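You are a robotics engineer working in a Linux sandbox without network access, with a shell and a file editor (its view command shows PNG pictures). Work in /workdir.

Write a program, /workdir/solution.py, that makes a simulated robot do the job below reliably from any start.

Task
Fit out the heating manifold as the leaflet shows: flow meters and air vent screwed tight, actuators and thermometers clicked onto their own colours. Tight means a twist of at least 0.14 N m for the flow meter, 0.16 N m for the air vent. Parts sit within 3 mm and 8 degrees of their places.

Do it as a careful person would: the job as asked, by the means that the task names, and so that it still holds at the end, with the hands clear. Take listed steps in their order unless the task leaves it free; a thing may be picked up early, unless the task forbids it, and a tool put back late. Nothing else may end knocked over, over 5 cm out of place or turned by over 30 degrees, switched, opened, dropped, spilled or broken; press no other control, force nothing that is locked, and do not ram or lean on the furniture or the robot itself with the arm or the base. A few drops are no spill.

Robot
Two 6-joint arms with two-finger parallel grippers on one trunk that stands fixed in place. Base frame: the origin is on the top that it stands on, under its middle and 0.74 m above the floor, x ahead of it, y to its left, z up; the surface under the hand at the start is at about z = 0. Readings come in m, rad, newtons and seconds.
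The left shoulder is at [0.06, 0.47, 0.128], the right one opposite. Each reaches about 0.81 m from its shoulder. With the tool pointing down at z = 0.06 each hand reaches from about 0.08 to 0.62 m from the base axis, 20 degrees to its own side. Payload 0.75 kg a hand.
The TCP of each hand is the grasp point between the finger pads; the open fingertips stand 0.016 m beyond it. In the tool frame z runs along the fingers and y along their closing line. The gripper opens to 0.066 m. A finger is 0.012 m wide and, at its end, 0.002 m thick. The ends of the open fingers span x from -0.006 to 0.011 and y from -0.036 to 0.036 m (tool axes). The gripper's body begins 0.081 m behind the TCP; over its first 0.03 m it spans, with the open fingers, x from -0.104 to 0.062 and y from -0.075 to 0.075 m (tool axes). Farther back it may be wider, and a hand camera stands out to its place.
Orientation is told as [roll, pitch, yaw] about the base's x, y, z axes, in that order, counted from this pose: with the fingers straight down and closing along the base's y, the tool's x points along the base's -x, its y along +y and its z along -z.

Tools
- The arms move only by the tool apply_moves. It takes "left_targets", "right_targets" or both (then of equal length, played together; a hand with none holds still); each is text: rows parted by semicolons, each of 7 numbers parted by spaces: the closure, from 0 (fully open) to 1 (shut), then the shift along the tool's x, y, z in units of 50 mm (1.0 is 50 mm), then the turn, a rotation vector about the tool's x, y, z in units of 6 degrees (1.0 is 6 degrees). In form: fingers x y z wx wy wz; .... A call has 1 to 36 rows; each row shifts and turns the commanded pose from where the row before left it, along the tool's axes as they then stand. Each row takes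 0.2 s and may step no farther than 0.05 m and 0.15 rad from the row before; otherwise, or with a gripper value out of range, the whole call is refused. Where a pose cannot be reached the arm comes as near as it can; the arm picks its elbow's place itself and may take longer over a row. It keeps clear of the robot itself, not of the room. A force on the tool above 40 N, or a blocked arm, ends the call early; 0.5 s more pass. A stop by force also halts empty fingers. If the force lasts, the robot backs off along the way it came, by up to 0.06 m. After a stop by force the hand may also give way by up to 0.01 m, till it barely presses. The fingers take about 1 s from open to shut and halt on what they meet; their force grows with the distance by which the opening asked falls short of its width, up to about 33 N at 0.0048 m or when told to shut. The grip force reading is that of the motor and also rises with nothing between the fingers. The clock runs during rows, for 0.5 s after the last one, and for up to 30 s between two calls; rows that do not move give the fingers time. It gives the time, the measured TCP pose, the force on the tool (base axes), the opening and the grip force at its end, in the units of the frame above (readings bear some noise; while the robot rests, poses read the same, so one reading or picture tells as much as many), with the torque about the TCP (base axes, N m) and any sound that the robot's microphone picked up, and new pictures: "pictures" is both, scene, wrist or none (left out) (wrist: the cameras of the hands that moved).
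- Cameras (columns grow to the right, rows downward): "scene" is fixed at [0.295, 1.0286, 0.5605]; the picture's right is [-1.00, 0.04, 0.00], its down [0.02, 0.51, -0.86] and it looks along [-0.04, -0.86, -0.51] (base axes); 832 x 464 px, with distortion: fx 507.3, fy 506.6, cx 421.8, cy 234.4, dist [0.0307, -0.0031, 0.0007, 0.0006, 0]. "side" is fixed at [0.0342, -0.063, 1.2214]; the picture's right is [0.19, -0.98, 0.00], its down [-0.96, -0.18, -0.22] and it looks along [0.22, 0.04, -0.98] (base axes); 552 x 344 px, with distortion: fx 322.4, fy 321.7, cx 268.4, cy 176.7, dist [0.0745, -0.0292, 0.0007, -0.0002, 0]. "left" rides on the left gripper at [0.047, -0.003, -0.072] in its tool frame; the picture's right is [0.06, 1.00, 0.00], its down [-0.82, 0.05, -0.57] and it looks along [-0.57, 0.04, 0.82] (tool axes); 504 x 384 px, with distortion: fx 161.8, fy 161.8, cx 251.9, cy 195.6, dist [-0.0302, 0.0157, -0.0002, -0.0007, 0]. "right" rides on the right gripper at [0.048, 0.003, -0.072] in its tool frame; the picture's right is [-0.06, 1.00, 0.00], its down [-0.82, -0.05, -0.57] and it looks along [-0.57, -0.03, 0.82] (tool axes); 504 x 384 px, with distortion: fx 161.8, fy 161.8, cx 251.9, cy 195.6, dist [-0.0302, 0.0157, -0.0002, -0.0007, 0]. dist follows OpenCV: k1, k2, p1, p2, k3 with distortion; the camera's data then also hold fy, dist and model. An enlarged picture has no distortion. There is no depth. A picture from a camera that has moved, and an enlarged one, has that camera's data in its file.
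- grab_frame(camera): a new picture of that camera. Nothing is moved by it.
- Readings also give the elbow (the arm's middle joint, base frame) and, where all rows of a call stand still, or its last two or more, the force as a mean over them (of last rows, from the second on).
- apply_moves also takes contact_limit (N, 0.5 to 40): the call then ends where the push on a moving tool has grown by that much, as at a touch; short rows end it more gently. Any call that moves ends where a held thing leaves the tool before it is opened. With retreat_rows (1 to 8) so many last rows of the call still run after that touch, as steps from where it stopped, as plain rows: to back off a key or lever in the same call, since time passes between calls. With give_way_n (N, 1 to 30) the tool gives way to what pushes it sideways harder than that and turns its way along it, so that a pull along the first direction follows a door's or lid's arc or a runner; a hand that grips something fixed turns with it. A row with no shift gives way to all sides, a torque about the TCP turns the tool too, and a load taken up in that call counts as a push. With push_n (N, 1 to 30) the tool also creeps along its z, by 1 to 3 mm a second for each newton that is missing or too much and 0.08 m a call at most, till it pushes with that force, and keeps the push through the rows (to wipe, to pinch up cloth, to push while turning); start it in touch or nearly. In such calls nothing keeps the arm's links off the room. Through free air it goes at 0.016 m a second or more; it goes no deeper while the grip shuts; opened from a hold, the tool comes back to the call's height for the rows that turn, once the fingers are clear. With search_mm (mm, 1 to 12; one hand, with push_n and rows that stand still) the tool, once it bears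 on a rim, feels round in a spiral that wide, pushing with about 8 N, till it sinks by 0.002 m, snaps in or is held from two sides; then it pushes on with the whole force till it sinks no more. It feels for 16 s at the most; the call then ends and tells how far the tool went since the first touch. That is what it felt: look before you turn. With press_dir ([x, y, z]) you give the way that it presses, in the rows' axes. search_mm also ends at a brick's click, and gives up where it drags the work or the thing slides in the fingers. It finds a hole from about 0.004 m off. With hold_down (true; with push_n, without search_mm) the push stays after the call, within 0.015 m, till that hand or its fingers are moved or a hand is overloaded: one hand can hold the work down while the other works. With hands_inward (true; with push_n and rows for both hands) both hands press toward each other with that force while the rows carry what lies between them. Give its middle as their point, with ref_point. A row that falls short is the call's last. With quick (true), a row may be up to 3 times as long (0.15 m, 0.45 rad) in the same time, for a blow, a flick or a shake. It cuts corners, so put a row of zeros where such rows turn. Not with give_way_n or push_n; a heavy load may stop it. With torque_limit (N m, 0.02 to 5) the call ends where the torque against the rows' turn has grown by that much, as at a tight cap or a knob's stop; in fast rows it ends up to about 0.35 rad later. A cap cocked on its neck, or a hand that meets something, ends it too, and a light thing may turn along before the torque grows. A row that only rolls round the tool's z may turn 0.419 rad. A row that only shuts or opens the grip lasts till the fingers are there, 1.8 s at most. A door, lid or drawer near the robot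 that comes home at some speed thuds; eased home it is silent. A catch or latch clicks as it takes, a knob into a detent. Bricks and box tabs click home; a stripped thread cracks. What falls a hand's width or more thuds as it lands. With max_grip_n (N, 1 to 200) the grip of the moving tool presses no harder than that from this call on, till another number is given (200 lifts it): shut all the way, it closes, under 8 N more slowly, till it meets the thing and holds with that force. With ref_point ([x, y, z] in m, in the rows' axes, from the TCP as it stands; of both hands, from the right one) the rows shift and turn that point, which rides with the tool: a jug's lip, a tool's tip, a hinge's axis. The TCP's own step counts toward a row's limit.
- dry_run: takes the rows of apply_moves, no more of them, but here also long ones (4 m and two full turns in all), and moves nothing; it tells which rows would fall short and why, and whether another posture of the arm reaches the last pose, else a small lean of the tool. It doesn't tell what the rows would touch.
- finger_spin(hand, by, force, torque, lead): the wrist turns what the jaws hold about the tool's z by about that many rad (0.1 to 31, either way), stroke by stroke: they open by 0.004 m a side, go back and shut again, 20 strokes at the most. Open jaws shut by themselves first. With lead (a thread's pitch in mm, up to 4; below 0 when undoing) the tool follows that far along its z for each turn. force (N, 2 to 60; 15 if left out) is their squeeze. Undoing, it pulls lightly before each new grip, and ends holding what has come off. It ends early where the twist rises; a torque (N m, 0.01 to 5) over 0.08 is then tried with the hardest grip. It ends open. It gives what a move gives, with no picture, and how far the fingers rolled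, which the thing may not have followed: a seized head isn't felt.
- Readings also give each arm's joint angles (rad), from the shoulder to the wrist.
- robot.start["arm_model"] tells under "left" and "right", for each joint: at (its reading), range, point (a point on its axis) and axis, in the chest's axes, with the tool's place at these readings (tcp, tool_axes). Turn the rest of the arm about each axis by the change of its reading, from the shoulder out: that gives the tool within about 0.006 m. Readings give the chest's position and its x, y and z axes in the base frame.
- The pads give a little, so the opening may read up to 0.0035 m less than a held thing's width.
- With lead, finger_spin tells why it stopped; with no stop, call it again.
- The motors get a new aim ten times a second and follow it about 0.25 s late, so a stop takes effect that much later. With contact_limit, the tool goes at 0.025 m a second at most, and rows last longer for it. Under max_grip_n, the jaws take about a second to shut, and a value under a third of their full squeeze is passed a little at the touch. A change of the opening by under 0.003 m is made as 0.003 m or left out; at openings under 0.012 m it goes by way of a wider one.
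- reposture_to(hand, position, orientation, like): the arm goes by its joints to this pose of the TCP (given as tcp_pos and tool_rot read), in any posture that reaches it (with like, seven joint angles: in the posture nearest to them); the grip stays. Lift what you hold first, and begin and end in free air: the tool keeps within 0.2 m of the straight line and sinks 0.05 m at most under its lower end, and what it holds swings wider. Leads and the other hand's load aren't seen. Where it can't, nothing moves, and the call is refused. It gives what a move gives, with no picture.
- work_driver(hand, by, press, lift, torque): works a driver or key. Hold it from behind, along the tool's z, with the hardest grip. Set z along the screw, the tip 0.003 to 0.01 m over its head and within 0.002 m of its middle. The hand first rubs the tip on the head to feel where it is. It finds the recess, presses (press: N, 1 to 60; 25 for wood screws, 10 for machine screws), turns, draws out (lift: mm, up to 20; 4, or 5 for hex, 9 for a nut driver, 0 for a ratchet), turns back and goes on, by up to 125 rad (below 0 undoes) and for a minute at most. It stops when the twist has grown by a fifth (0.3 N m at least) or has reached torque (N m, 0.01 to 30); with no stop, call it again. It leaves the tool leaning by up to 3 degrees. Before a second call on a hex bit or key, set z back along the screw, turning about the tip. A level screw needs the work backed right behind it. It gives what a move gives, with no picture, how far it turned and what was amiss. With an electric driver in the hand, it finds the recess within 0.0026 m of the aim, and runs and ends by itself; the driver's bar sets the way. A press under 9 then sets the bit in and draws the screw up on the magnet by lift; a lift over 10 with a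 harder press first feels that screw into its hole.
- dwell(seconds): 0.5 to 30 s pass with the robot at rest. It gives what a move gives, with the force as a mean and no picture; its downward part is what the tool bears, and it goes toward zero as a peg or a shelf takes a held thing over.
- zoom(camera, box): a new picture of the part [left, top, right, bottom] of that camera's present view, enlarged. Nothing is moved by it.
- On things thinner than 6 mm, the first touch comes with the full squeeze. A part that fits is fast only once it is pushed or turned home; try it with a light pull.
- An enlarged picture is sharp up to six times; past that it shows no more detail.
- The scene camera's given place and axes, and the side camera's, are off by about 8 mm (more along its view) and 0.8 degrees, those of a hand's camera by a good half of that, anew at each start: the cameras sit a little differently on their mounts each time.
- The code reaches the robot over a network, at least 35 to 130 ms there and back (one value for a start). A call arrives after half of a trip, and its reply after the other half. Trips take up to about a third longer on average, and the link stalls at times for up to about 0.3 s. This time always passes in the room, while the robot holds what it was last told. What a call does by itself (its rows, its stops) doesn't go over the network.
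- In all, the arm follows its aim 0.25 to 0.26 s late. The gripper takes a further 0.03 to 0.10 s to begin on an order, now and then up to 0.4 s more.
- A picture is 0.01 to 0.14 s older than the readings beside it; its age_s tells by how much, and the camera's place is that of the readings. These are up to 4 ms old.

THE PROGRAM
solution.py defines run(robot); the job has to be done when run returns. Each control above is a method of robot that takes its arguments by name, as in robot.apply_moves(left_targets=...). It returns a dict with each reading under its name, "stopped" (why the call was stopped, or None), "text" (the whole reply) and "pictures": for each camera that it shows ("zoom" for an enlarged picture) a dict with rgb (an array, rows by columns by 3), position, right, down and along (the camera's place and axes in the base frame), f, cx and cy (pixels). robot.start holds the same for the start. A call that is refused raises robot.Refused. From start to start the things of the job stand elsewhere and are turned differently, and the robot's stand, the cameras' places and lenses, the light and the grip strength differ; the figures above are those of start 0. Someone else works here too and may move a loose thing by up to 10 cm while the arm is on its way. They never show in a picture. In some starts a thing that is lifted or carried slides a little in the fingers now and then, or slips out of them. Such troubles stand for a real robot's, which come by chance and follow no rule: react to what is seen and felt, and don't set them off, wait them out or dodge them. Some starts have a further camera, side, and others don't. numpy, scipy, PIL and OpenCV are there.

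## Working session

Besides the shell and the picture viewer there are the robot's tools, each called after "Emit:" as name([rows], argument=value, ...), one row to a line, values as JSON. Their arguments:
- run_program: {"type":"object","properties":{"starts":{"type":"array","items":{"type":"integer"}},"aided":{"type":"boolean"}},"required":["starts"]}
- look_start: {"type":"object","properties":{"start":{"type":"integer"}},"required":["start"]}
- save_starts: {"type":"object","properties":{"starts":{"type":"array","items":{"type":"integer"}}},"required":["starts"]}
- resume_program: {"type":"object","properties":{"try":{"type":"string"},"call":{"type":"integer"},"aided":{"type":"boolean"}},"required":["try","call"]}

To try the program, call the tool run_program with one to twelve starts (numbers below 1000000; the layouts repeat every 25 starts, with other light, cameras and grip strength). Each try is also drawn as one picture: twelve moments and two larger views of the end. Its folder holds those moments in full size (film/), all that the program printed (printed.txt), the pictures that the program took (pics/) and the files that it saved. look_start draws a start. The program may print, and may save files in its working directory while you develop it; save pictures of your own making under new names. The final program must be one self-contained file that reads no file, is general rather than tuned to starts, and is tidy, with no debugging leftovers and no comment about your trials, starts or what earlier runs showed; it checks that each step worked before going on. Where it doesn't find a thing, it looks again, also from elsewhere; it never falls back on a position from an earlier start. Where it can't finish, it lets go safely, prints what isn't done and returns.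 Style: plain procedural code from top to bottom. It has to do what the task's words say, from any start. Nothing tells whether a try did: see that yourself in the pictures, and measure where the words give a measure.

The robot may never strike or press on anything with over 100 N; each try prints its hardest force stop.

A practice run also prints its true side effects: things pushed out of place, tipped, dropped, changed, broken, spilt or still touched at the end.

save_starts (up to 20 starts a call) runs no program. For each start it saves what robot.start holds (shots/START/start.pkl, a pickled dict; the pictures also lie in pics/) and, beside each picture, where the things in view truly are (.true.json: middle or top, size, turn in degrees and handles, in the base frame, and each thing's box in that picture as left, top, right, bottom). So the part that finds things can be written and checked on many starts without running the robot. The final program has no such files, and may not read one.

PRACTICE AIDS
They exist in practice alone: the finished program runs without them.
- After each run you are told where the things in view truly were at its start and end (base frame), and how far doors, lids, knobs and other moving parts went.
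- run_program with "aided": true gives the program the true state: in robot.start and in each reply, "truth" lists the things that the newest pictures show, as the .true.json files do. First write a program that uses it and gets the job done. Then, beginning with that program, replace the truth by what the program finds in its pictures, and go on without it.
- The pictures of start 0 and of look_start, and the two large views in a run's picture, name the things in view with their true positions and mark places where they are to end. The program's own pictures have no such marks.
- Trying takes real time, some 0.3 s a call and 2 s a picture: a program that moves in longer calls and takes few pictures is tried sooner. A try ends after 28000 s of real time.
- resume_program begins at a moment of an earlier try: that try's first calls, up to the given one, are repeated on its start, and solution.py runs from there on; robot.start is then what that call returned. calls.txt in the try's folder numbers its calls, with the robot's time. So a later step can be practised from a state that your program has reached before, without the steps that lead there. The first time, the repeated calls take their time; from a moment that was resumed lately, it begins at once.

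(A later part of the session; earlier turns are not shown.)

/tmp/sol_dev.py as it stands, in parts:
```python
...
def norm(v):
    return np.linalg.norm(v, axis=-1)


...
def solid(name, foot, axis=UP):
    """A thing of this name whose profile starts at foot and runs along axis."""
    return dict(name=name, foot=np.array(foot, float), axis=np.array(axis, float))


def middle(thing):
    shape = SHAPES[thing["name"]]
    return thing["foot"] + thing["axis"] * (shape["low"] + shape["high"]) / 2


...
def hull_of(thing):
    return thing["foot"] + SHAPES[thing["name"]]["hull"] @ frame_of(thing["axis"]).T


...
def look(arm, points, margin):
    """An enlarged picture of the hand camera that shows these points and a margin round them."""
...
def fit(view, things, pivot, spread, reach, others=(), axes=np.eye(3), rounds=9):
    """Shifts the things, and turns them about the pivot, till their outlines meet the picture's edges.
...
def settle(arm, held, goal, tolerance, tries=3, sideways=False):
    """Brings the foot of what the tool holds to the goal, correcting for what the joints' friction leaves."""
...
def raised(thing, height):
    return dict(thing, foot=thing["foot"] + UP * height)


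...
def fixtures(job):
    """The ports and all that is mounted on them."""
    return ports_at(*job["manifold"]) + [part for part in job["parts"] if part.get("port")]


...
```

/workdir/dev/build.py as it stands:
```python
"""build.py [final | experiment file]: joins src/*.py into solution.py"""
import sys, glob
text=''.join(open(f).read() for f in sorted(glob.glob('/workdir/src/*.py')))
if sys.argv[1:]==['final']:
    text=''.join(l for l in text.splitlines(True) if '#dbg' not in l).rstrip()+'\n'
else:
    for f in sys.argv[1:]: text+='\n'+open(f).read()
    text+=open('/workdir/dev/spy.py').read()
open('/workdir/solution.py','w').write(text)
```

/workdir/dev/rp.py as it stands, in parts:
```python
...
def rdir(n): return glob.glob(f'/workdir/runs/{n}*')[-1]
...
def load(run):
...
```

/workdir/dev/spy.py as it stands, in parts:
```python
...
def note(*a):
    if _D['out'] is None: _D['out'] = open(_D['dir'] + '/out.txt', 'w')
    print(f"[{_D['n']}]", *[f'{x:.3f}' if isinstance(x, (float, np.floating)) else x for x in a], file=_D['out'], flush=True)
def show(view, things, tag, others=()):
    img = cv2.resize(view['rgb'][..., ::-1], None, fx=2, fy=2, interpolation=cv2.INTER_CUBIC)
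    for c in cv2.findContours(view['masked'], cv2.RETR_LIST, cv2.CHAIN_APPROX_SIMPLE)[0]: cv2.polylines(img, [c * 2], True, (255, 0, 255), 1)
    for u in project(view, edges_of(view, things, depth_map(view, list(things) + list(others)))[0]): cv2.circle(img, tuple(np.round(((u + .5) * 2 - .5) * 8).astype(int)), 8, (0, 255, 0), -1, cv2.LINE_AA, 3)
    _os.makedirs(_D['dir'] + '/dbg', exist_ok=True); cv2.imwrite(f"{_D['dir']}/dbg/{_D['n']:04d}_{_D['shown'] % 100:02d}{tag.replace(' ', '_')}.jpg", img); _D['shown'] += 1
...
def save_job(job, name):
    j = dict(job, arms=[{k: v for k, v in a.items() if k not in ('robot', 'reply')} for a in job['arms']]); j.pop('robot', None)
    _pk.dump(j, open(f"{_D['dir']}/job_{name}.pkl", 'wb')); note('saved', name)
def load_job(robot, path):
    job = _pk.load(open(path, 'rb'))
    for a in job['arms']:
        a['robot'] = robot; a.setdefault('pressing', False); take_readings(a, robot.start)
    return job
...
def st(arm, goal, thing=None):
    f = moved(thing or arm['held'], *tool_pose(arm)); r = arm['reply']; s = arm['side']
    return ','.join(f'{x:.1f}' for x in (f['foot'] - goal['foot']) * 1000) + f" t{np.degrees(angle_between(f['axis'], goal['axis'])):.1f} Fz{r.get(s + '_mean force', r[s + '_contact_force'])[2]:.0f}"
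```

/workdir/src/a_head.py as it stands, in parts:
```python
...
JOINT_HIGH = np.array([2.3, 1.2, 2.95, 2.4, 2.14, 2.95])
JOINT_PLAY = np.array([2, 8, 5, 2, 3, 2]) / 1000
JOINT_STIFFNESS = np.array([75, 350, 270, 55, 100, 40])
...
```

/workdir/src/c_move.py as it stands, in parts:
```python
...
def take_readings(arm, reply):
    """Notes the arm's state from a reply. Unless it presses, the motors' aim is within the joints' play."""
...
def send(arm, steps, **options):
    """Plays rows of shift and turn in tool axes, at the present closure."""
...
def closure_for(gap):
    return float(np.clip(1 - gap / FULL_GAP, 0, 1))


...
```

Emit:
resume_program(try="013_start5", call=93)

```text
start 5: the program ran to its end; ended at 254 s after 26 calls; force stops 0; side effects: none; picture: runs/022_start5/film.png
truly, at the start (base frame, m): locking collar middle [0.507, 0.343, 0.007], turned -106.0 degrees; locking collar middle [0.365, 0.3, 0.007], turned 45.0 degrees; locking collar middle [0.438, 0.353, 0.007], turned -34.0 degrees; locking collar middle [0.409, 0.172, 0.007], turned -94.0 degrees; valve insert middle [0.326, -0.393, 0.016], turned -171.0 degrees; valve insert middle [0.067, -0.202, 0.016], turned 124.0 degrees; valve insert middle [0.239, -0.231, 0.016], turned 106.0 degrees; valve insert middle [0.482, -0.29, 0.016], turned -5.0 degrees; yellow actuator middle [0.026, -0.307, 0.02], turned 81.0 degrees; blue actuator middle [0.33, -0.323, 0.02], turned -11.0 degrees; green actuator middle [0.198, -0.556, 0.02], turned -80.0 degrees; orange actuator middle [0.342, -0.234, 0.02], turned 96.0 degrees; flow meter middle [0.286, 0.498, 0.011], turned -170.0 degrees; flow meter middle [0.034, 0.218, 0.011], turned 160.0 degrees; flow meter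 middle [0.315, 0.304, 0.011], turned -25.0 degrees; flow meter middle [0.376, 0.524, 0.011], turned -23.0 degrees
truly, at the end (base frame, m): locking collar middle [0.507, 0.343, 0.007], turned -106.0 degrees; locking collar middle [0.365, 0.3, 0.007], turned 45.0 degrees; locking collar middle [0.438, 0.353, 0.007], turned -34.0 degrees; locking collar middle [0.409, 0.172, 0.007], turned -94.0 degrees; valve insert middle [0.326, -0.393, 0.016], turned -171.0 degrees; valve insert middle [0.067, -0.202, 0.016], turned 124.0 degrees; valve insert middle [0.239, -0.231, 0.016], turned 106.0 degrees; valve insert middle [0.482, -0.29, 0.016], turned -5.0 degrees; yellow actuator middle [0.026, -0.307, 0.02], turned 81.0 degrees; blue actuator middle [0.33, -0.323, 0.02], turned -11.0 degrees; green actuator middle [0.198, -0.556, 0.02], turned -80.0 degrees; orange actuator middle [0.342, -0.234, 0.02], turned 96.0 degrees; flow meter middle [0.286, 0.498, 0.011], turned -170.0 degrees; flow meter middle [0.034, 0.218, 0.011], turned 160.0 degrees; flow meter middle [0.315, 0.304, 0.011], turned -25.0 degrees; flow meter middle [0.28, -0.08, 0.118], turned 61.0 degrees
```

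```bash
cd /workdir; cat runs/022*/out.txt | sed 's/ sd .*//; s/  */ /g' | cut -c1-200; python3 dev/mont.py 2 700 runs/022*/dbg/*
```

```text
[2] held 0.831 316 [ 0.05 -0.04 0.03] [ 0.02 -0.03 -0.04]
[2] goal 0.721 259 [-0.23 -0.5 -0.1 -1.15 -0.69 -3.84]
[3] settle [ 1.1 0.09 -2.5 ]
[4] settle [-1.41 -0.67 -4.94]
[5] settle [-1.61 -0.26 0.05]
[6] settle [ 0.7 -1.03 -0.88]
[7] settle [ 0.13 -0.08 -0.74]
[7] above 0.1,-0.1,15.3 t0.3 Fz-0
[8] push 2 0 0.0,0.9,10.7 t0.4 Fz1
[9] push 2 0 0.3,0.7,5.7 t0.5 Fz1
[10] push 4 0 0.0,-0.1,5.6 t0.2 Fz8
[11] push 6 2 -0.0,-0.2,5.5 t0.3 Fz13
[15] standing 0.668 [-0.11 -0.01 5.51] [-0. 0. 1.]
[17] q [ 1.05 0.32 1.36 0. 1.47 -0.48] 0.669
[19] goal 0.794 538 [-0.13 0.32 -0.16 3.28 -4.53 0.42]
[20] settle [ 2.08 0.42 -3.76]
[21] settle [ 1.25 -1.05 -7.56]
[22] settle [-1.16 -0.84 -4.15]
[23] settle [ 0.06 -0.89 -0.73]
[24] settle [-0.99 -1.22 -0.54]
[25] settle [0.12 0.51 2.77]
[25] 0.1,0.5,2.8 t0.2 Fz-2
[26] saved top
[26] real s 28.140 cpu 1.492
```

View /tmp/a.png

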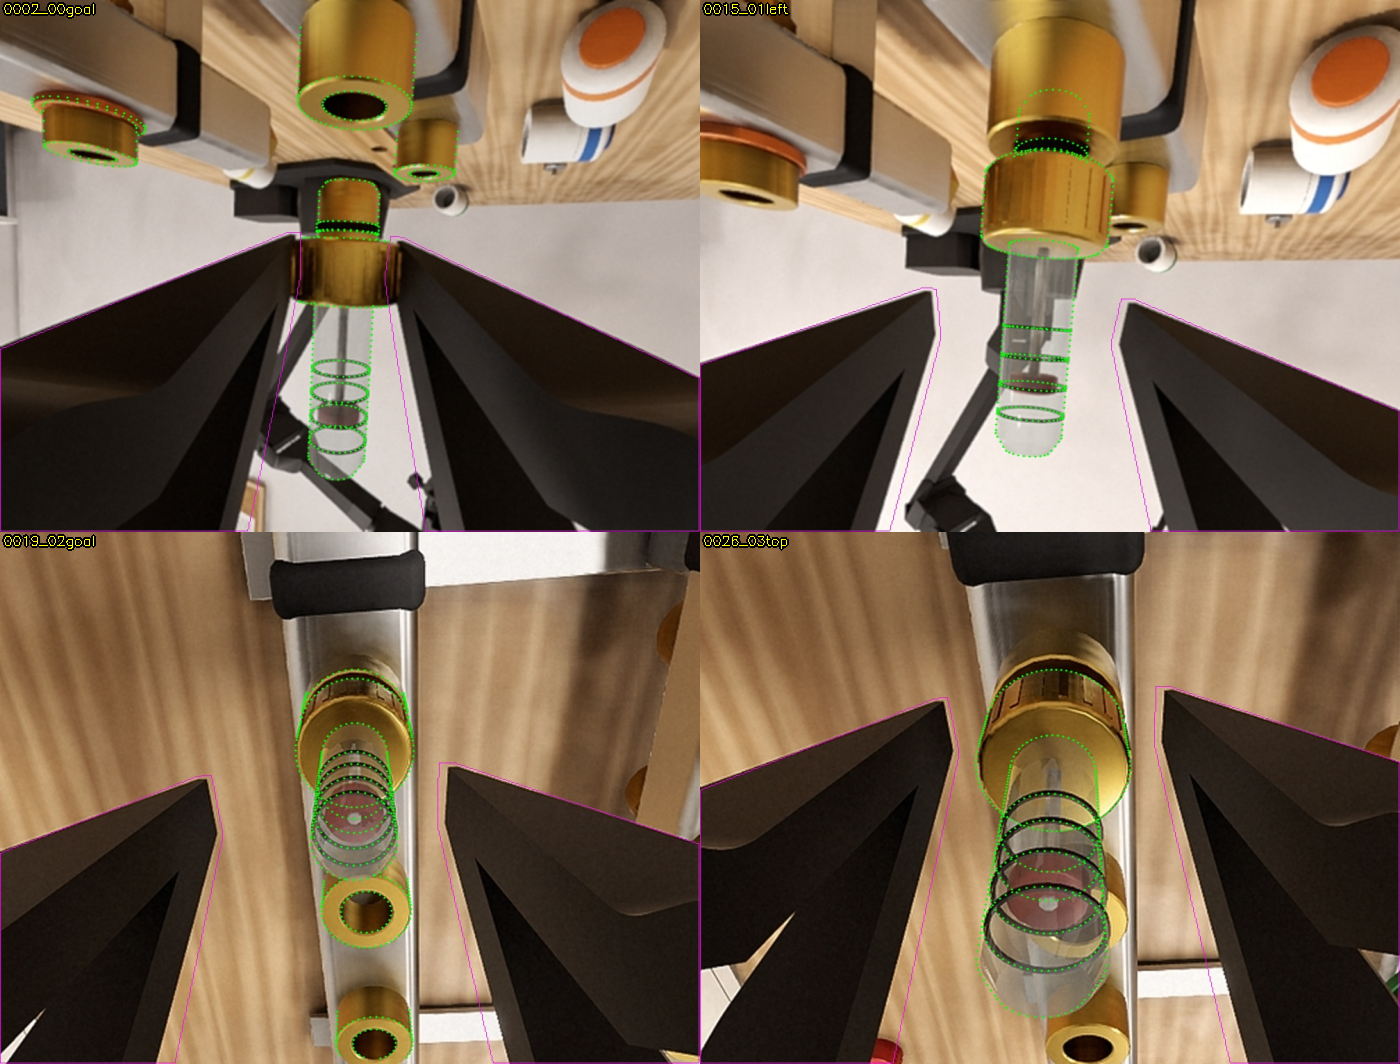

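```bash
cd /workdir; cat > dev/t_fine2.py <<'E'
L=pickle.load(open(rdir('018')+'/log.pkl','rb')); A,Q,F,F1,M=[np.array(c) for c in zip(*L)]
for i in range(6):
    res=[]
    for b in np.arange(0,16,1.):
        best=(9e9,0)
        for s in np.arange(-12,12,.5):
            a=A[:,i]*1000+s; q=Q[:,i]*1000; e=np.clip(q[:-1],a[1:]-b,a[1:]+b)-q[1:]; best=min(best,(np.sqrt(np.mean(e**2)),s))
        res.append(best[0])
    print(i,np.array(res))
E
./rx dev/t_fine2.py; cat > dev/x3.py <<'E'
def run(robot):
    job = load_job(robot, '/workdir/runs/022_start5/job_top.pkl'); arm = job['arms'][1]; goal = job['goal']; top = solid('flow meter', [0, 0, .006 + .0206], [0, 0, -1])
    for k in range(3):
        r = robot.finger_spin(hand='right', by=12, force=15, torque=.2, lead=1.5); take_readings(arm, r); note(st(arm, goal, top), arm['q'], arm['gap'], r['time_s'], r['right_moment'])
        part = job['parts'][-1]; v = look(arm, hull_of(part), .015); f = fit(v, [part], middle(part), [.001, .001, .003, .03, .03, .03], .002); part.update(f['things'][0]); show(v, f['things'], 'left')
        note('standing', f['quality'], (f['things'][0]['foot'] - goal['foot']) * 1000, f['things'][0]['axis'])
        if 'tight' in r['text'] or 'twist' in r['text']: break
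E
python3 dev/build.py dev/x3.py
```

```text
0 [1.77 1.02 0.61 0.69 0.87 0.9  0.9  0.9  0.9  0.9  0.9  0.9  0.95 1.11 1.21 1.21]
1 [5.   4.26 3.59 2.99 2.44 1.98 1.57 1.21 0.96 0.79 0.75 0.75 0.75 0.75 0.75 0.77]
2 [4.57 3.94 3.43 3.08 2.88 2.79 2.77 2.83 2.9  2.98 3.04 3.04 3.04 3.04 3.06 3.09]
3 [3.52 2.87 2.41 2.21 2.19 2.28 2.34 2.37 2.37 2.37 2.37 2.37 2.37 2.37 2.37 2.37]
4 [3.12 2.64 2.39 2.31 2.35 2.48 2.6  2.6  2.6  2.6  2.6  2.6  2.6  2.6  2.6  2.6 ]
5 [4.74 4.35 4.09 3.97 4.   4.06 4.15 4.24 4.26 4.26 4.26 4.26 4.26 4.26 4.26 4.26]
```

Emit:
resume_program(try="022_start5", call=119)

```text
start 5: the program ran to its end; ended at 403 s after 6 calls; force stops 0; side effects: wr manifold is still touched; wr meter3 is still touched; picture: runs/023_start5/film.png
truly, at the start (base frame, m): locking collar middle [0.507, 0.343, 0.007], turned -106.0 degrees; locking collar middle [0.365, 0.3, 0.007], turned 45.0 degrees; locking collar middle [0.438, 0.353, 0.007], turned -34.0 degrees; locking collar middle [0.409, 0.172, 0.007], turned -94.0 degrees; valve insert middle [0.326, -0.393, 0.016], turned -171.0 degrees; valve insert middle [0.067, -0.202, 0.016], turned 124.0 degrees; valve insert middle [0.239, -0.231, 0.016], turned 106.0 degrees; valve insert middle [0.482, -0.29, 0.016], turned -5.0 degrees; yellow actuator middle [0.026, -0.307, 0.02], turned 81.0 degrees; blue actuator middle [0.33, -0.323, 0.02], turned -11.0 degrees; green actuator middle [0.198, -0.556, 0.02], turned -80.0 degrees; orange actuator middle [0.342, -0.234, 0.02], turned 96.0 degrees; flow meter middle [0.286, 0.498, 0.011], turned -170.0 degrees; flow meter middle [0.034, 0.218, 0.011], turned 160.0 degrees; flow meter middle [0.315, 0.304, 0.011],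 turned -25.0 degrees; flow meter middle [0.376, 0.524, 0.011], turned -23.0 degrees
truly, at the end (base frame, m): locking collar middle [0.507, 0.343, 0.007], turned -106.0 degrees; locking collar middle [0.365, 0.3, 0.007], turned 45.0 degrees; locking collar middle [0.438, 0.353, 0.007], turned -34.0 degrees; locking collar middle [0.409, 0.172, 0.007], turned -94.0 degrees; valve insert middle [0.326, -0.393, 0.016], turned -171.0 degrees; valve insert middle [0.067, -0.202, 0.016], turned 124.0 degrees; valve insert middle [0.239, -0.231, 0.016], turned 106.0 degrees; valve insert middle [0.482, -0.29, 0.016], turned -5.0 degrees; yellow actuator middle [0.026, -0.307, 0.02], turned 81.0 degrees; blue actuator middle [0.33, -0.323, 0.02], turned -11.0 degrees; green actuator middle [0.198, -0.556, 0.02], turned -80.0 degrees; orange actuator middle [0.342, -0.234, 0.02], turned 96.0 degrees; flow meter middle [0.286, 0.498, 0.011], turned -170.0 degrees; flow meter middle [0.034, 0.218, 0.011], turned 160.0 degrees; flow meter middle [0.315, 0.304, 0.011], turned -25.0 degrees; flow meter middle [0.28, -0.08, 0.115], turned 89.0 degrees
```

```bash
cd /workdir; cat runs/023*/out.txt | sed 's/ sd .*//; s/  */ /g' | cut -c1-420; python3 dev/mont.py 3 520 runs/023*/dbg/*
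```

```text
[1] > finger_spin {'hand': 'right', 'by': 12, 'force': 15, 'torque': 0.2, 'lead': 1.5} fingers rolled: 6.667 | strokes: 4
[1] -0.3,-0.8,5.2 t0.8 Fz3 [1.04 0.35 1.48 0.02 1.32 2.65] 0.066 318.400 [0.0, 0.11, 0.0]
[2] standing 0.772 [-0.01 -0.38 4.04] [-0. 0.01 1. ]
[3] > finger_spin {'hand': 'right', 'by': 12, 'force': 15, 'torque': 0.2, 'lead': 1.5} fingers rolled: 5.515 | strokes: 3
[3] -0.3,-2.5,5.1 t1.7 Fz0 [1.04 0.35 1.48 0.03 1.33 2.64] 0.066 393.300 [0.15, -0.18, -0.02]
[4] standing 0.783 [ 0.21 -0.4 2.66] [-0. 0.01 1. ]
[5] > finger_spin {'hand': 'right', 'by': 12, 'force': 15, 'torque': 0.2, 'lead': 1.5} fingers rolled: 0.0 | strokes: 0 | stopped: the jaws are shut, and hold nothing
[5] -0.0,-4.3,2.9 t1.8 Fz2 [1.03 0.35 1.49 0.03 1.32 2.64] 0.025 402.700 [-0.23, 0.06, 0.06]
[6] standing 0.737 [0.07 0.48 2.73] [-0. -0. 1.]
[6] real s 124.258 cpu 1.216
```

View /tmp/a.png

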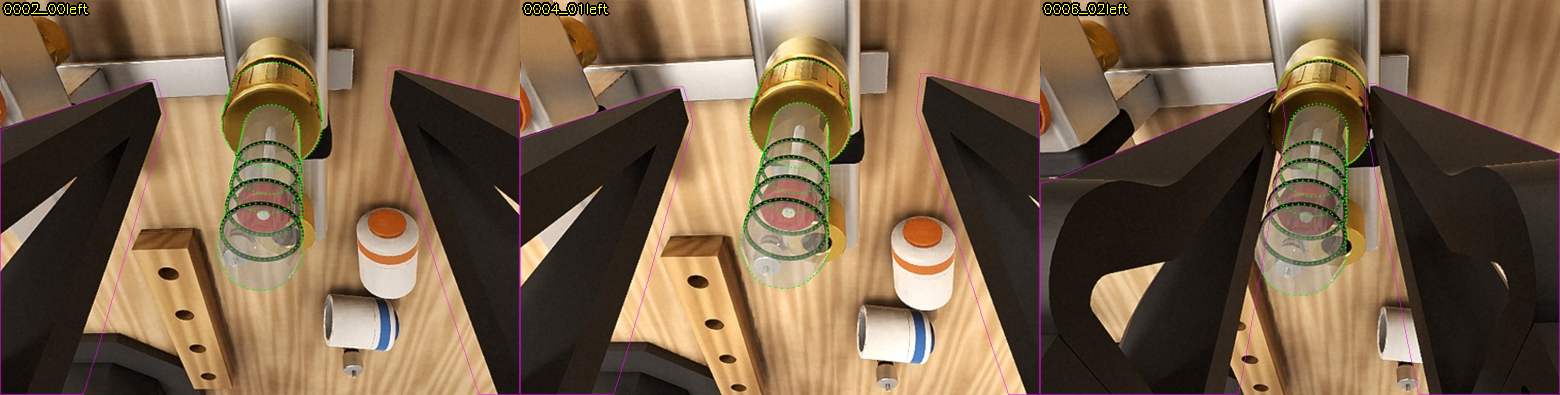

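```bash
cd /workdir; sed -i 's|JOINT_PLAY = np.array(\[2, 8, 5, 2, 3, 2\]) / 1000|JOINT_PLAY = np.array([2, 9, 3.5, 2, 2, 1]) / 1000|' src/a_head.py; cat > dev/x3.py <<'E'
def rolls(a, most=.41):
    n = int(np.ceil(abs(a) / most)); return np.tile([0, 0, 0, 0, 0, a / n], (n, 1))
def run(robot):
    job = load_job(robot, '/workdir/runs/022_start5/job_top.pkl'); arm = job['arms'][1]; goal = job['goal']; top = solid('flow meter', [0, 0, .006 + .0206], [0, 0, -1]); part = job['parts'][-1]
    def see():
        v = look(arm, hull_of(part), .015); f = fit(v, [part], middle(part), [.001, .001, .003, .03, .03, .03], .002); part.update(f['things'][0]); show(v, f['things'], 'left')
        note('standing', f['quality'], (f['things'][0]['foot'] - goal['foot']) * 1000)
    def say(t): r = arm['reply']; note(t, st(arm, goal, top), 'q5 %.3f gap %.1f grip %.1f Mz %.2f t %.1f' % (arm['q'][5], arm['gap'] * 1000, r['right_gripper_force'], r['right_moment'][2], r['time_s']))
    for k in range(6):
        arm['closure'] = closure_for(.031); send(arm, np.vstack([np.zeros(6), rolls(-2.7 - arm['q'][5])])); say('back')
        if k > 2: see()
        arm['closure'] = 1; send(arm, np.zeros((1, 6)), max_grip_n=10); say('grip')
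        send(arm, rolls(5.4), torque_limit=.1); say('fwd')
        if arm['reply']['stopped']: break
    arm['closure'] = closure_for(.031); send(arm, np.vstack([np.zeros(6), rolls(-2.7 - arm['q'][5])])); say('back'); see(); save_job(job, 'snug')
    arm['closure'] = 1; send(arm, np.zeros((2, 6)), max_grip_n=200); say('grip')
    for k in range(22):
        send(arm, np.vstack([rolls(.05 if k < 10 else .12), np.zeros(6)])); say('step')
    see()
E
python3 dev/build.py dev/x3.py
```

```text
(no output)
```

Emit:
resume_program(try="022_start5", call=119)

```text
start 5: the program ran to its end; ended at 319 s after 39 calls; force stops 0; side effects: wr meter3 is still touched; picture: runs/024_start5/film.png
truly, at the start (base frame, m): locking collar middle [0.507, 0.343, 0.007], turned -106.0 degrees; locking collar middle [0.365, 0.3, 0.007], turned 45.0 degrees; locking collar middle [0.438, 0.353, 0.007], turned -34.0 degrees; locking collar middle [0.409, 0.172, 0.007], turned -94.0 degrees; valve insert middle [0.326, -0.393, 0.016], turned -171.0 degrees; valve insert middle [0.067, -0.202, 0.016], turned 124.0 degrees; valve insert middle [0.239, -0.231, 0.016], turned 106.0 degrees; valve insert middle [0.482, -0.29, 0.016], turned -5.0 degrees; yellow actuator middle [0.026, -0.307, 0.02], turned 81.0 degrees; blue actuator middle [0.33, -0.323, 0.02], turned -11.0 degrees; green actuator middle [0.198, -0.556, 0.02], turned -80.0 degrees; orange actuator middle [0.342, -0.234, 0.02], turned 96.0 degrees; flow meter middle [0.286, 0.498, 0.011], turned -170.0 degrees; flow meter middle [0.034, 0.218, 0.011], turned 160.0 degrees; flow meter middle [0.315, 0.304, 0.011], turned -25.0 degrees; flow meter middle [0.376, 0.524, 0.011], turned -23.0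 degrees
truly, at the end (base frame, m): locking collar middle [0.507, 0.343, 0.007], turned -106.0 degrees; locking collar middle [0.365, 0.3, 0.007], turned 45.0 degrees; locking collar middle [0.438, 0.353, 0.007], turned -34.0 degrees; locking collar middle [0.409, 0.172, 0.007], turned -94.0 degrees; valve insert middle [0.326, -0.393, 0.016], turned -171.0 degrees; valve insert middle [0.067, -0.202, 0.016], turned 124.0 degrees; valve insert middle [0.239, -0.231, 0.016], turned 106.0 degrees; valve insert middle [0.482, -0.29, 0.016], turned -5.0 degrees; yellow actuator middle [0.026, -0.307, 0.02], turned 81.0 degrees; blue actuator middle [0.33, -0.323, 0.02], turned -11.0 degrees; green actuator middle [0.198, -0.556, 0.02], turned -80.0 degrees; orange actuator middle [0.342, -0.234, 0.02], turned 96.0 degrees; flow meter middle [0.286, 0.498, 0.011], turned -170.0 degrees; flow meter middle [0.034, 0.218, 0.011], turned 160.0 degrees; flow meter middle [0.315, 0.304, 0.011], turned -25.0 degrees; flow meter middle [0.28, -0.08, 0.114], turned 60.0 degrees
```

```bash
cd /workdir; cat runs/024*/out.txt | sed 's/ sd .*//; s/  */ /g' | cut -c1-320
```

```text
[1] back -0.1,1.7,8.0 t0.3 Fz0 q5 -2.686 gap 30.9 grip 0.1 Mz 0.00 t 256.0
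[2] grip 1.2,1.0,8.5 t0.1 Fz-0 q5 -2.698 gap 24.0 grip 8.8 Mz 0.03 t 257.4
[3] fwd -0.0,0.3,7.1 t0.2 Fz2 q5 2.691 gap 24.0 grip 8.8 Mz 0.02 t 260.7
[4] back 0.1,1.9,7.1 t0.1 Fz-2 q5 -2.685 gap 30.9 grip 0.0 Mz 0.02 t 264.9
[5] grip 1.1,1.0,7.4 t0.1 Fz-1 q5 -2.683 gap 24.0 grip 9.1 Mz 0.01 t 266.1
[6] fwd -0.1,0.3,6.1 t0.2 Fz2 q5 2.705 gap 24.0 grip 8.5 Mz 0.01 t 271.9
[7] back 0.1,2.6,6.7 t0.2 Fz1 q5 -2.687 gap 30.9 grip 0.1 Mz -0.06 t 275.6
[8] grip 2.3,1.7,6.8 t0.3 Fz0 q5 -2.691 gap 24.0 grip 9.0 Mz 0.01 t 277.0
[9] fwd -0.1,0.8,5.7 t0.3 Fz0 q5 2.697 gap 24.0 grip 9.2 Mz 0.03 t 282.8
[10] back -0.7,2.9,6.9 t0.1 Fz-1 q5 -2.685 gap 30.9 grip 0.0 Mz 0.00 t 287.2
[11] standing 0.437 [2.56 1.13 6.71]
[12] grip 1.7,1.0,6.8 t0.1 Fz0 q5 -2.689 gap 24.0 grip 9.2 Mz -0.04 t 288.8
[13] > apply_moves {'torque_limit': 0.1} stopped in row 12 (right hand): the torque grew by the amount asked; the commanded pose is now the measured one
[13] fwd 5.6,-4.5,5.8 t0.8 Fz1 q5 1.695 gap 24.3 grip 9.7 Mz -0.07 t 293.3
[14] back 4.8,-0.8,7.0 t0.2 Fz-2 q5 -2.707 gap 31.5 grip 1.2 Mz -0.04 t 296.5
[15] standing 0.408 [3.18 1.91 6.82]
[15] saved snug
[16] grip 0.8,0.3,7.3 t0.3 Fz-0 q5 -2.712 gap 23.4 grip 33.1 Mz -0.06 t 297.8
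[17] step 0.8,0.3,7.3 t0.3 Fz0 q5 -2.696 gap 23.4 grip 32.9 Mz 0.18 t 298.8
[18] step 0.9,0.3,7.2 t0.2 Fz-0 q5 -2.650 gap 23.4 grip 32.6 Mz 0.22 t 299.8
[19] step 0.9,0.2,7.2 t0.3 Fz2 q5 -2.600 gap 23.4 grip 32.5 Mz 0.23 t 300.8
[20] step 1.0,0.2,7.2 t0.3 Fz1 q5 -2.541 gap 23.4 grip 32.4 Mz 0.19 t 301.8
[21] step 0.8,-0.0,7.1 t0.4 Fz0 q5 -2.500 gap 23.4 grip 32.9 Mz 0.25 t 302.8
[22] step 0.9,-0.1,7.1 t0.4 Fz-0 q5 -2.451 gap 23.4 grip 33.1 Mz 0.23 t 303.8
[23] step 0.6,-0.1,7.1 t0.4 Fz-0 q5 -2.408 gap 23.4 grip 32.7 Mz 0.33 t 304.7
[24] step 0.6,-0.2,7.1 t0.5 Fz2 q5 -2.349 gap 23.4 grip 32.3 Mz 0.24 t 305.7
[25] step 0.7,-0.2,7.2 t0.3 Fz-0 q5 -2.303 gap 23.4 grip 33.4 Mz 0.30 t 306.7
[26] step 0.6,-0.1,7.2 t0.3 Fz-0 q5 -2.263 gap 23.4 grip 33.1 Mz 0.39 t 307.6
[27] step 0.4,-0.1,7.2 t0.3 Fz-0 q5 -2.132 gap 23.4 grip 32.8 Mz 0.29 t 308.6
[28] step 1.0,-0.2,7.3 t0.4 Fz-0 q5 -2.013 gap 23.4 grip 32.6 Mz 0.29 t 309.6
[29] step 0.6,-0.4,7.2 t0.4 Fz-0 q5 -1.896 gap 23.1 grip 33.2 Mz 0.27 t 310.6
[30] step 0.7,-0.4,7.3 t0.4 Fz1 q5 -1.758 gap 23.4 grip 32.4 Mz 0.21 t 311.6
[31] step 0.8,-0.6,7.3 t0.5 Fz-0 q5 -1.658 gap 23.4 grip 33.2 Mz 0.36 t 312.5
[32] step 1.2,-1.0,7.2 t0.4 Fz0 q5 -1.537 gap 23.4 grip 33.2 Mz 0.31 t 313.5
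[33] step 2.0,-2.0,7.2 t0.6 Fz1 q5 -1.409 gap 23.4 grip 33.5 Mz 0.26 t 314.5
[34] step 3.0,-3.4,7.2 t0.7 Fz-0 q5 -1.276 gap 22.8 grip 33.0 Mz 0.21 t 315.4
[35] step 3.5,-5.2,7.1 t1.0 Fz7 q5 -1.150 gap 22.5 grip 32.8 Mz 0.06 t 316.4
[36] step 3.6,-6.6,7.0 t1.0 Fz8 q5 -1.040 gap 21.6 grip 33.8 Mz 0.20 t 317.4
[37] step 3.4,-8.8,7.0 t1.6 Fz7 q5 -0.917 gap 20.1 grip 33.7 Mz 0.14 t 318.4
[38] step 3.6,-10.9,7.1 t2.0 Fz10 q5 -0.818 gap 18.6 grip 33.2 Mz 0.40 t 319.3
[39] standing 0.492 [0.51 1.88 6.38]
[39] real s 68.919 cpu 1.407
```

```bash
cd /workdir; cat >> src/i_mount.py <<'E'


def measure_mounted(job, arm, goal, reach):
    """The part as it stands on its place, at most this far above home, or None if it is not seen there."""
    view = look(arm, np.vstack([hull_of(goal), hull_of(raised(goal, reach))]), .012)
    others = [thing for thing in fixtures(job) if norm((thing["foot"] - goal["foot"])[:2]) > .01]
    base = [thing for thing in fixtures(job) if norm((thing["foot"] - goal["foot"])[:2]) <= .01 and thing["name"] != goal["name"]]
    best = None
    for height in np.arange(0, reach + .001, .002):
        part = dict(raised(goal, height), sunk=max(job["manifold"][0][2] - goal["foot"][2] - height, -1) if goal["name"] in PLUGS else -1)
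        found = fit(view, [part], goal["foot"], [.0007, .0007, .002, .02, .02, .02], .001, others, rounds=5)
        best = max(best or found, found, key=lambda found: found["quality"])
    part = best["things"][0]
    note("  mounted", best["quality"], best["points"], (part["foot"] - goal["foot"]) * 1000, np.degrees(part["axis"][:2])); show(view, [part], "mounted", others)  #dbg
    return part if best["quality"] > .5 else None
PLUGS = ("flow meter", "air vent", "valve insert", "red thermometer", "blue thermometer")
E
cat > dev/x3.py <<'E'
def rolls(a, most=.41):
    n = int(np.ceil(abs(a) / most)); return np.tile([0, 0, 0, 0, 0, a / n], (n, 1))
def run(robot):
    job = load_job(robot, '/workdir/runs/022_start5/job_top.pkl'); arm = job['arms'][1]; goal = job['goal']; top = solid('flow meter', [0, 0, .006 + .0206], [0, 0, -1]); part = job['parts'][-1]
    def say(t): r = arm['reply']; note(t, st(arm, goal, top), 'q5 %.3f gap %.1f grip %.1f Mz %.2f t %.1f' % (arm['q'][5], arm['gap'] * 1000, r['right_gripper_force'], r['right_moment'][2], r['time_s']))
    def again():
        arm['closure'] = closure_for(.033); send(arm, np.vstack([np.zeros(6), rolls(-2.7 - arm['q'][5])])); say('back')
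        p = measure_mounted(job, arm, goal, .007) or part
        settle(arm, top, raised(goal, (p['foot'] - goal['foot'])[2] + .002), .0015, 3)
        arm['closure'] = 1; send(arm, np.zeros((1, 6))); say('grip')
    for k in range(3):
        again(); send(arm, rolls(5.4), torque_limit=.2); say('fwd')
    for k in range(3):
        again(); hot = 0
        for k in range(18):
            send(arm, rolls(.3)); say('step'); hot += arm['reply']['right_moment'][2] > .22
            if hot > 2: break
    again()
E
python3 dev/build.py dev/x3.py
```

```text
(no output)
```

Emit:
resume_program(try="022_start5", call=119)

```text
start 5: the program ran to its end; ended at 333 s after 62 calls; force stops 0; side effects: wr manifold is still touched; wr meter3 is still touched; picture: runs/025_start5/film.png
truly, at the start (base frame, m): locking collar middle [0.507, 0.343, 0.007], turned -106.0 degrees; locking collar middle [0.365, 0.3, 0.007], turned 45.0 degrees; locking collar middle [0.438, 0.353, 0.007], turned -34.0 degrees; locking collar middle [0.409, 0.172, 0.007], turned -94.0 degrees; valve insert middle [0.326, -0.393, 0.016], turned -171.0 degrees; valve insert middle [0.067, -0.202, 0.016], turned 124.0 degrees; valve insert middle [0.239, -0.231, 0.016], turned 106.0 degrees; valve insert middle [0.482, -0.29, 0.016], turned -5.0 degrees; yellow actuator middle [0.026, -0.307, 0.02], turned 81.0 degrees; blue actuator middle [0.33, -0.323, 0.02], turned -11.0 degrees; green actuator middle [0.198, -0.556, 0.02], turned -80.0 degrees; orange actuator middle [0.342, -0.234, 0.02], turned 96.0 degrees; flow meter middle [0.286, 0.498, 0.011], turned -170.0 degrees; flow meter middle [0.034, 0.218, 0.011], turned 160.0 degrees; flow meter middle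 [0.315, 0.304, 0.011], turned -25.0 degrees; flow meter middle [0.376, 0.524, 0.011], turned -23.0 degrees
truly, at the end (base frame, m): locking collar middle [0.507, 0.343, 0.007], turned -106.0 degrees; locking collar middle [0.365, 0.3, 0.007], turned 45.0 degrees; locking collar middle [0.438, 0.353, 0.007], turned -34.0 degrees; locking collar middle [0.409, 0.172, 0.007], turned -94.0 degrees; valve insert middle [0.326, -0.393, 0.016], turned -171.0 degrees; valve insert middle [0.067, -0.202, 0.016], turned 124.0 degrees; valve insert middle [0.239, -0.231, 0.016], turned 106.0 degrees; valve insert middle [0.482, -0.29, 0.016], turned -5.0 degrees; yellow actuator middle [0.026, -0.307, 0.02], turned 81.0 degrees; blue actuator middle [0.33, -0.323, 0.02], turned -11.0 degrees; green actuator middle [0.198, -0.556, 0.02], turned -80.0 degrees; orange actuator middle [0.342, -0.234, 0.02], turned 96.0 degrees; flow meter middle [0.286, 0.498, 0.011], turned -170.0 degrees; flow meter middle [0.034, 0.218, 0.011], turned 160.0 degrees; flow meter middle [0.315, 0.304, 0.011], turned -25.0 degrees; flow meter middle [0.276, -0.086, 0.114], turned 59.0 degrees
```

```bash
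cd /workdir; cat runs/025*/out.txt | grep -v settle | sed 's/ sd .*//; s/  */ /g; s/ grip 3.* Mz/ Mz/; s/ t 3.*//' | cut -c1-120;  python3 dev/mont.py 3 500 $(ls runs/025*/dbg/* | sed -n '1p;4p;$p')
```

```text
[1] back -0.1,1.7,8.0 t0.3 Fz-0 q5 -2.695 gap 33.0 grip 0.1 Mz 0.02 t 256.2
[2] mounted 0.751 440 [-0.34 -0.42 5.25] [0.03 0.23]
[4] grip 0.2,0.1,7.8 t0.1 Fz1 q5 -2.695 gap 23.4 Mz 0.02 t 258.4
[5] fwd -0.1,0.2,7.0 t0.1 Fz-0 q5 2.689 gap 23.4 Mz 0.08 t 262.0
[6] back 0.2,-0.6,7.2 t0.4 Fz-1 q5 -2.678 gap 33.6 grip 0.0 Mz 0.01 t 265.8
[7] mounted 0.738 433 [-0.14 -0.14 3.91] [-0.06 0.2 ]
[10] grip 0.1,0.2,4.5 t0.2 Fz2 q5 -2.689 gap 23.4 Mz 0.01 t 269.0
[11] fwd -0.3,0.0,3.4 t0.1 Fz0 q5 2.701 gap 23.4 Mz 0.02 t 272.4
[12] back 0.6,-2.0,3.4 t0.4 Fz-3 q5 -2.680 gap 33.6 grip 0.1 Mz 0.00 t 276.7
[13] mounted 0.728 403 [-0.29 -0.37 2.52] [-0.03 0.19]
[15] grip -0.0,-0.1,4.0 t0.1 Fz0 q5 -2.687 gap 23.4 Mz 0.03 t 278.8
[16] fwd -0.2,0.3,3.3 t0.2 Fz-0 q5 2.691 gap 23.4 Mz 0.06 t 282.2
[17] back -1.7,-0.2,3.4 t0.4 Fz-0 q5 -2.673 gap 33.6 grip 0.0 Mz 0.05 t 285.9
[18] mounted 0.742 413 [-0.04 -0.44 1.72] [-0.4 0.06]
[20] grip 1.4,0.9,3.2 t0.4 Fz0 q5 -2.676 gap 23.4 Mz 0.01 t 288.1
[21] step 1.6,0.5,3.2 t0.3 Fz0 q5 -2.387 gap 23.4 Mz 0.03 t 288.9
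[22] step 1.6,-0.3,3.4 t0.2 Fz0 q5 -2.092 gap 23.4 Mz 0.06 t 289.6
[23] step 1.5,-0.9,3.4 t0.2 Fz0 q5 -1.793 gap 23.4 Mz 0.07 t 290.4
[24] step 1.2,-1.2,3.1 t0.3 Fz5 q5 -1.493 gap 23.4 Mz 0.09 t 291.2
[25] step 0.8,-1.5,3.1 t0.3 Fz4 q5 -1.199 gap 23.4 Mz 0.12 t 291.9
[26] step 0.5,-1.9,3.2 t0.4 Fz3 q5 -0.896 gap 23.4 Mz 0.07 t 292.7
[27] step -0.1,-1.9,3.1 t0.4 Fz0 q5 -0.593 gap 23.4 Mz 0.08 t 293.5
[28] step -0.5,-1.8,3.2 t0.5 Fz1 q5 -0.296 gap 23.4 Mz 0.12 t 294.3
[29] step -0.5,-1.1,3.1 t0.3 Fz0 q5 -0.008 gap 23.4 Mz 0.25 t 295.2
[30] step -0.1,-0.2,3.3 t0.2 Fz2 q5 0.281 gap 23.4 Mz 0.31 t 296.1
[31] step -0.2,-0.3,3.6 t0.2 Fz0 q5 0.578 gap 23.4 Mz 0.34 t 296.9
[32] back 0.4,1.3,4.3 t0.3 Fz-0 q5 -2.647 gap 33.6 grip 0.1 Mz -0.05 t 299.6
[33] mounted 0.742 407 [-0.23 -0.35 0.74] [-0.2 0.08]
[36] grip 0.5,0.3,3.3 t0.0 Fz1 q5 -2.650 gap 23.4 Mz 0.00
[37] step 0.7,0.1,3.3 t0.0 Fz4 q5 -2.374 gap 23.4 Mz 0.22
[38] step 1.0,-0.4,3.2 t0.1 Fz8 q5 -2.076 gap 23.4 Mz 0.22
[39] step 0.9,-0.8,3.2 t0.1 Fz7 q5 -1.774 gap 23.7 Mz 0.28
[40] step 0.4,-0.6,3.3 t0.1 Fz6 q5 -1.473 gap 23.4 Mz 0.17
[41] step -0.5,0.5,3.1 t0.2 Fz6 q5 -1.173 gap 23.4 Mz 0.18
[42] step 0.0,-0.6,3.2 t0.1 Fz0 q5 -0.879 gap 23.4 Mz 0.19
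[43] step -0.2,0.9,3.2 t0.3 Fz6 q5 -0.578 gap 23.4 Mz 0.32
[44] step -0.3,-0.7,3.3 t0.2 Fz2 q5 -0.277 gap 23.4 Mz 0.26
[45] back -1.8,-1.1,1.6 t0.5 Fz2 q5 -2.658 gap 33.6 grip 0.1 Mz 0.00
[46] mounted 0.754 402 [-0.32 -0.25 0.86] [-0.15 0.14]
[50] grip 1.0,0.5,1.9 t0.3 Fz-1 q5 -2.639 gap 24.9 Mz -0.15
[51] step 0.6,0.3,1.9 t0.1 Fz0 q5 -2.410 gap 24.3 Mz 0.43
[52] step 6.5,-0.2,2.5 t0.8 Fz0 q5 -2.068 gap 22.8 Mz 0.04
[53] step 9.6,-3.4,2.9 t0.6 Fz-0 q5 -1.765 gap 19.8 Mz 0.00
[54] > apply_moves {} stopped in row 1 (right hand): the held thing left the tool; the commanded pose is now the measure
[54] step 15.1,-10.5,2.9 t0.8 Fz1 q5 -1.504 gap 3.9 Mz 0.04
[55] step 13.8,-15.8,2.9 t1.9 Fz4 q5 -1.250 gap 3.0 Mz 0.41
[56] step 15.2,-17.3,2.3 t1.8 Fz3 q5 -0.951 gap 2.1 Mz 0.41
[57] back 23.9,-6.4,6.8 t1.8 Fz-2 q5 -2.605 gap 33.9 Mz -0.41
[58] mounted 0.237 217 [0.3 0. 0.37] [-0. -0.44]
[62] grip -6.8,-7.7,3.1 t2.1 Fz4 q5 -2.580 gap 24.3 Mz -0.02
[62] real s 77.939 cpu 2.218
```

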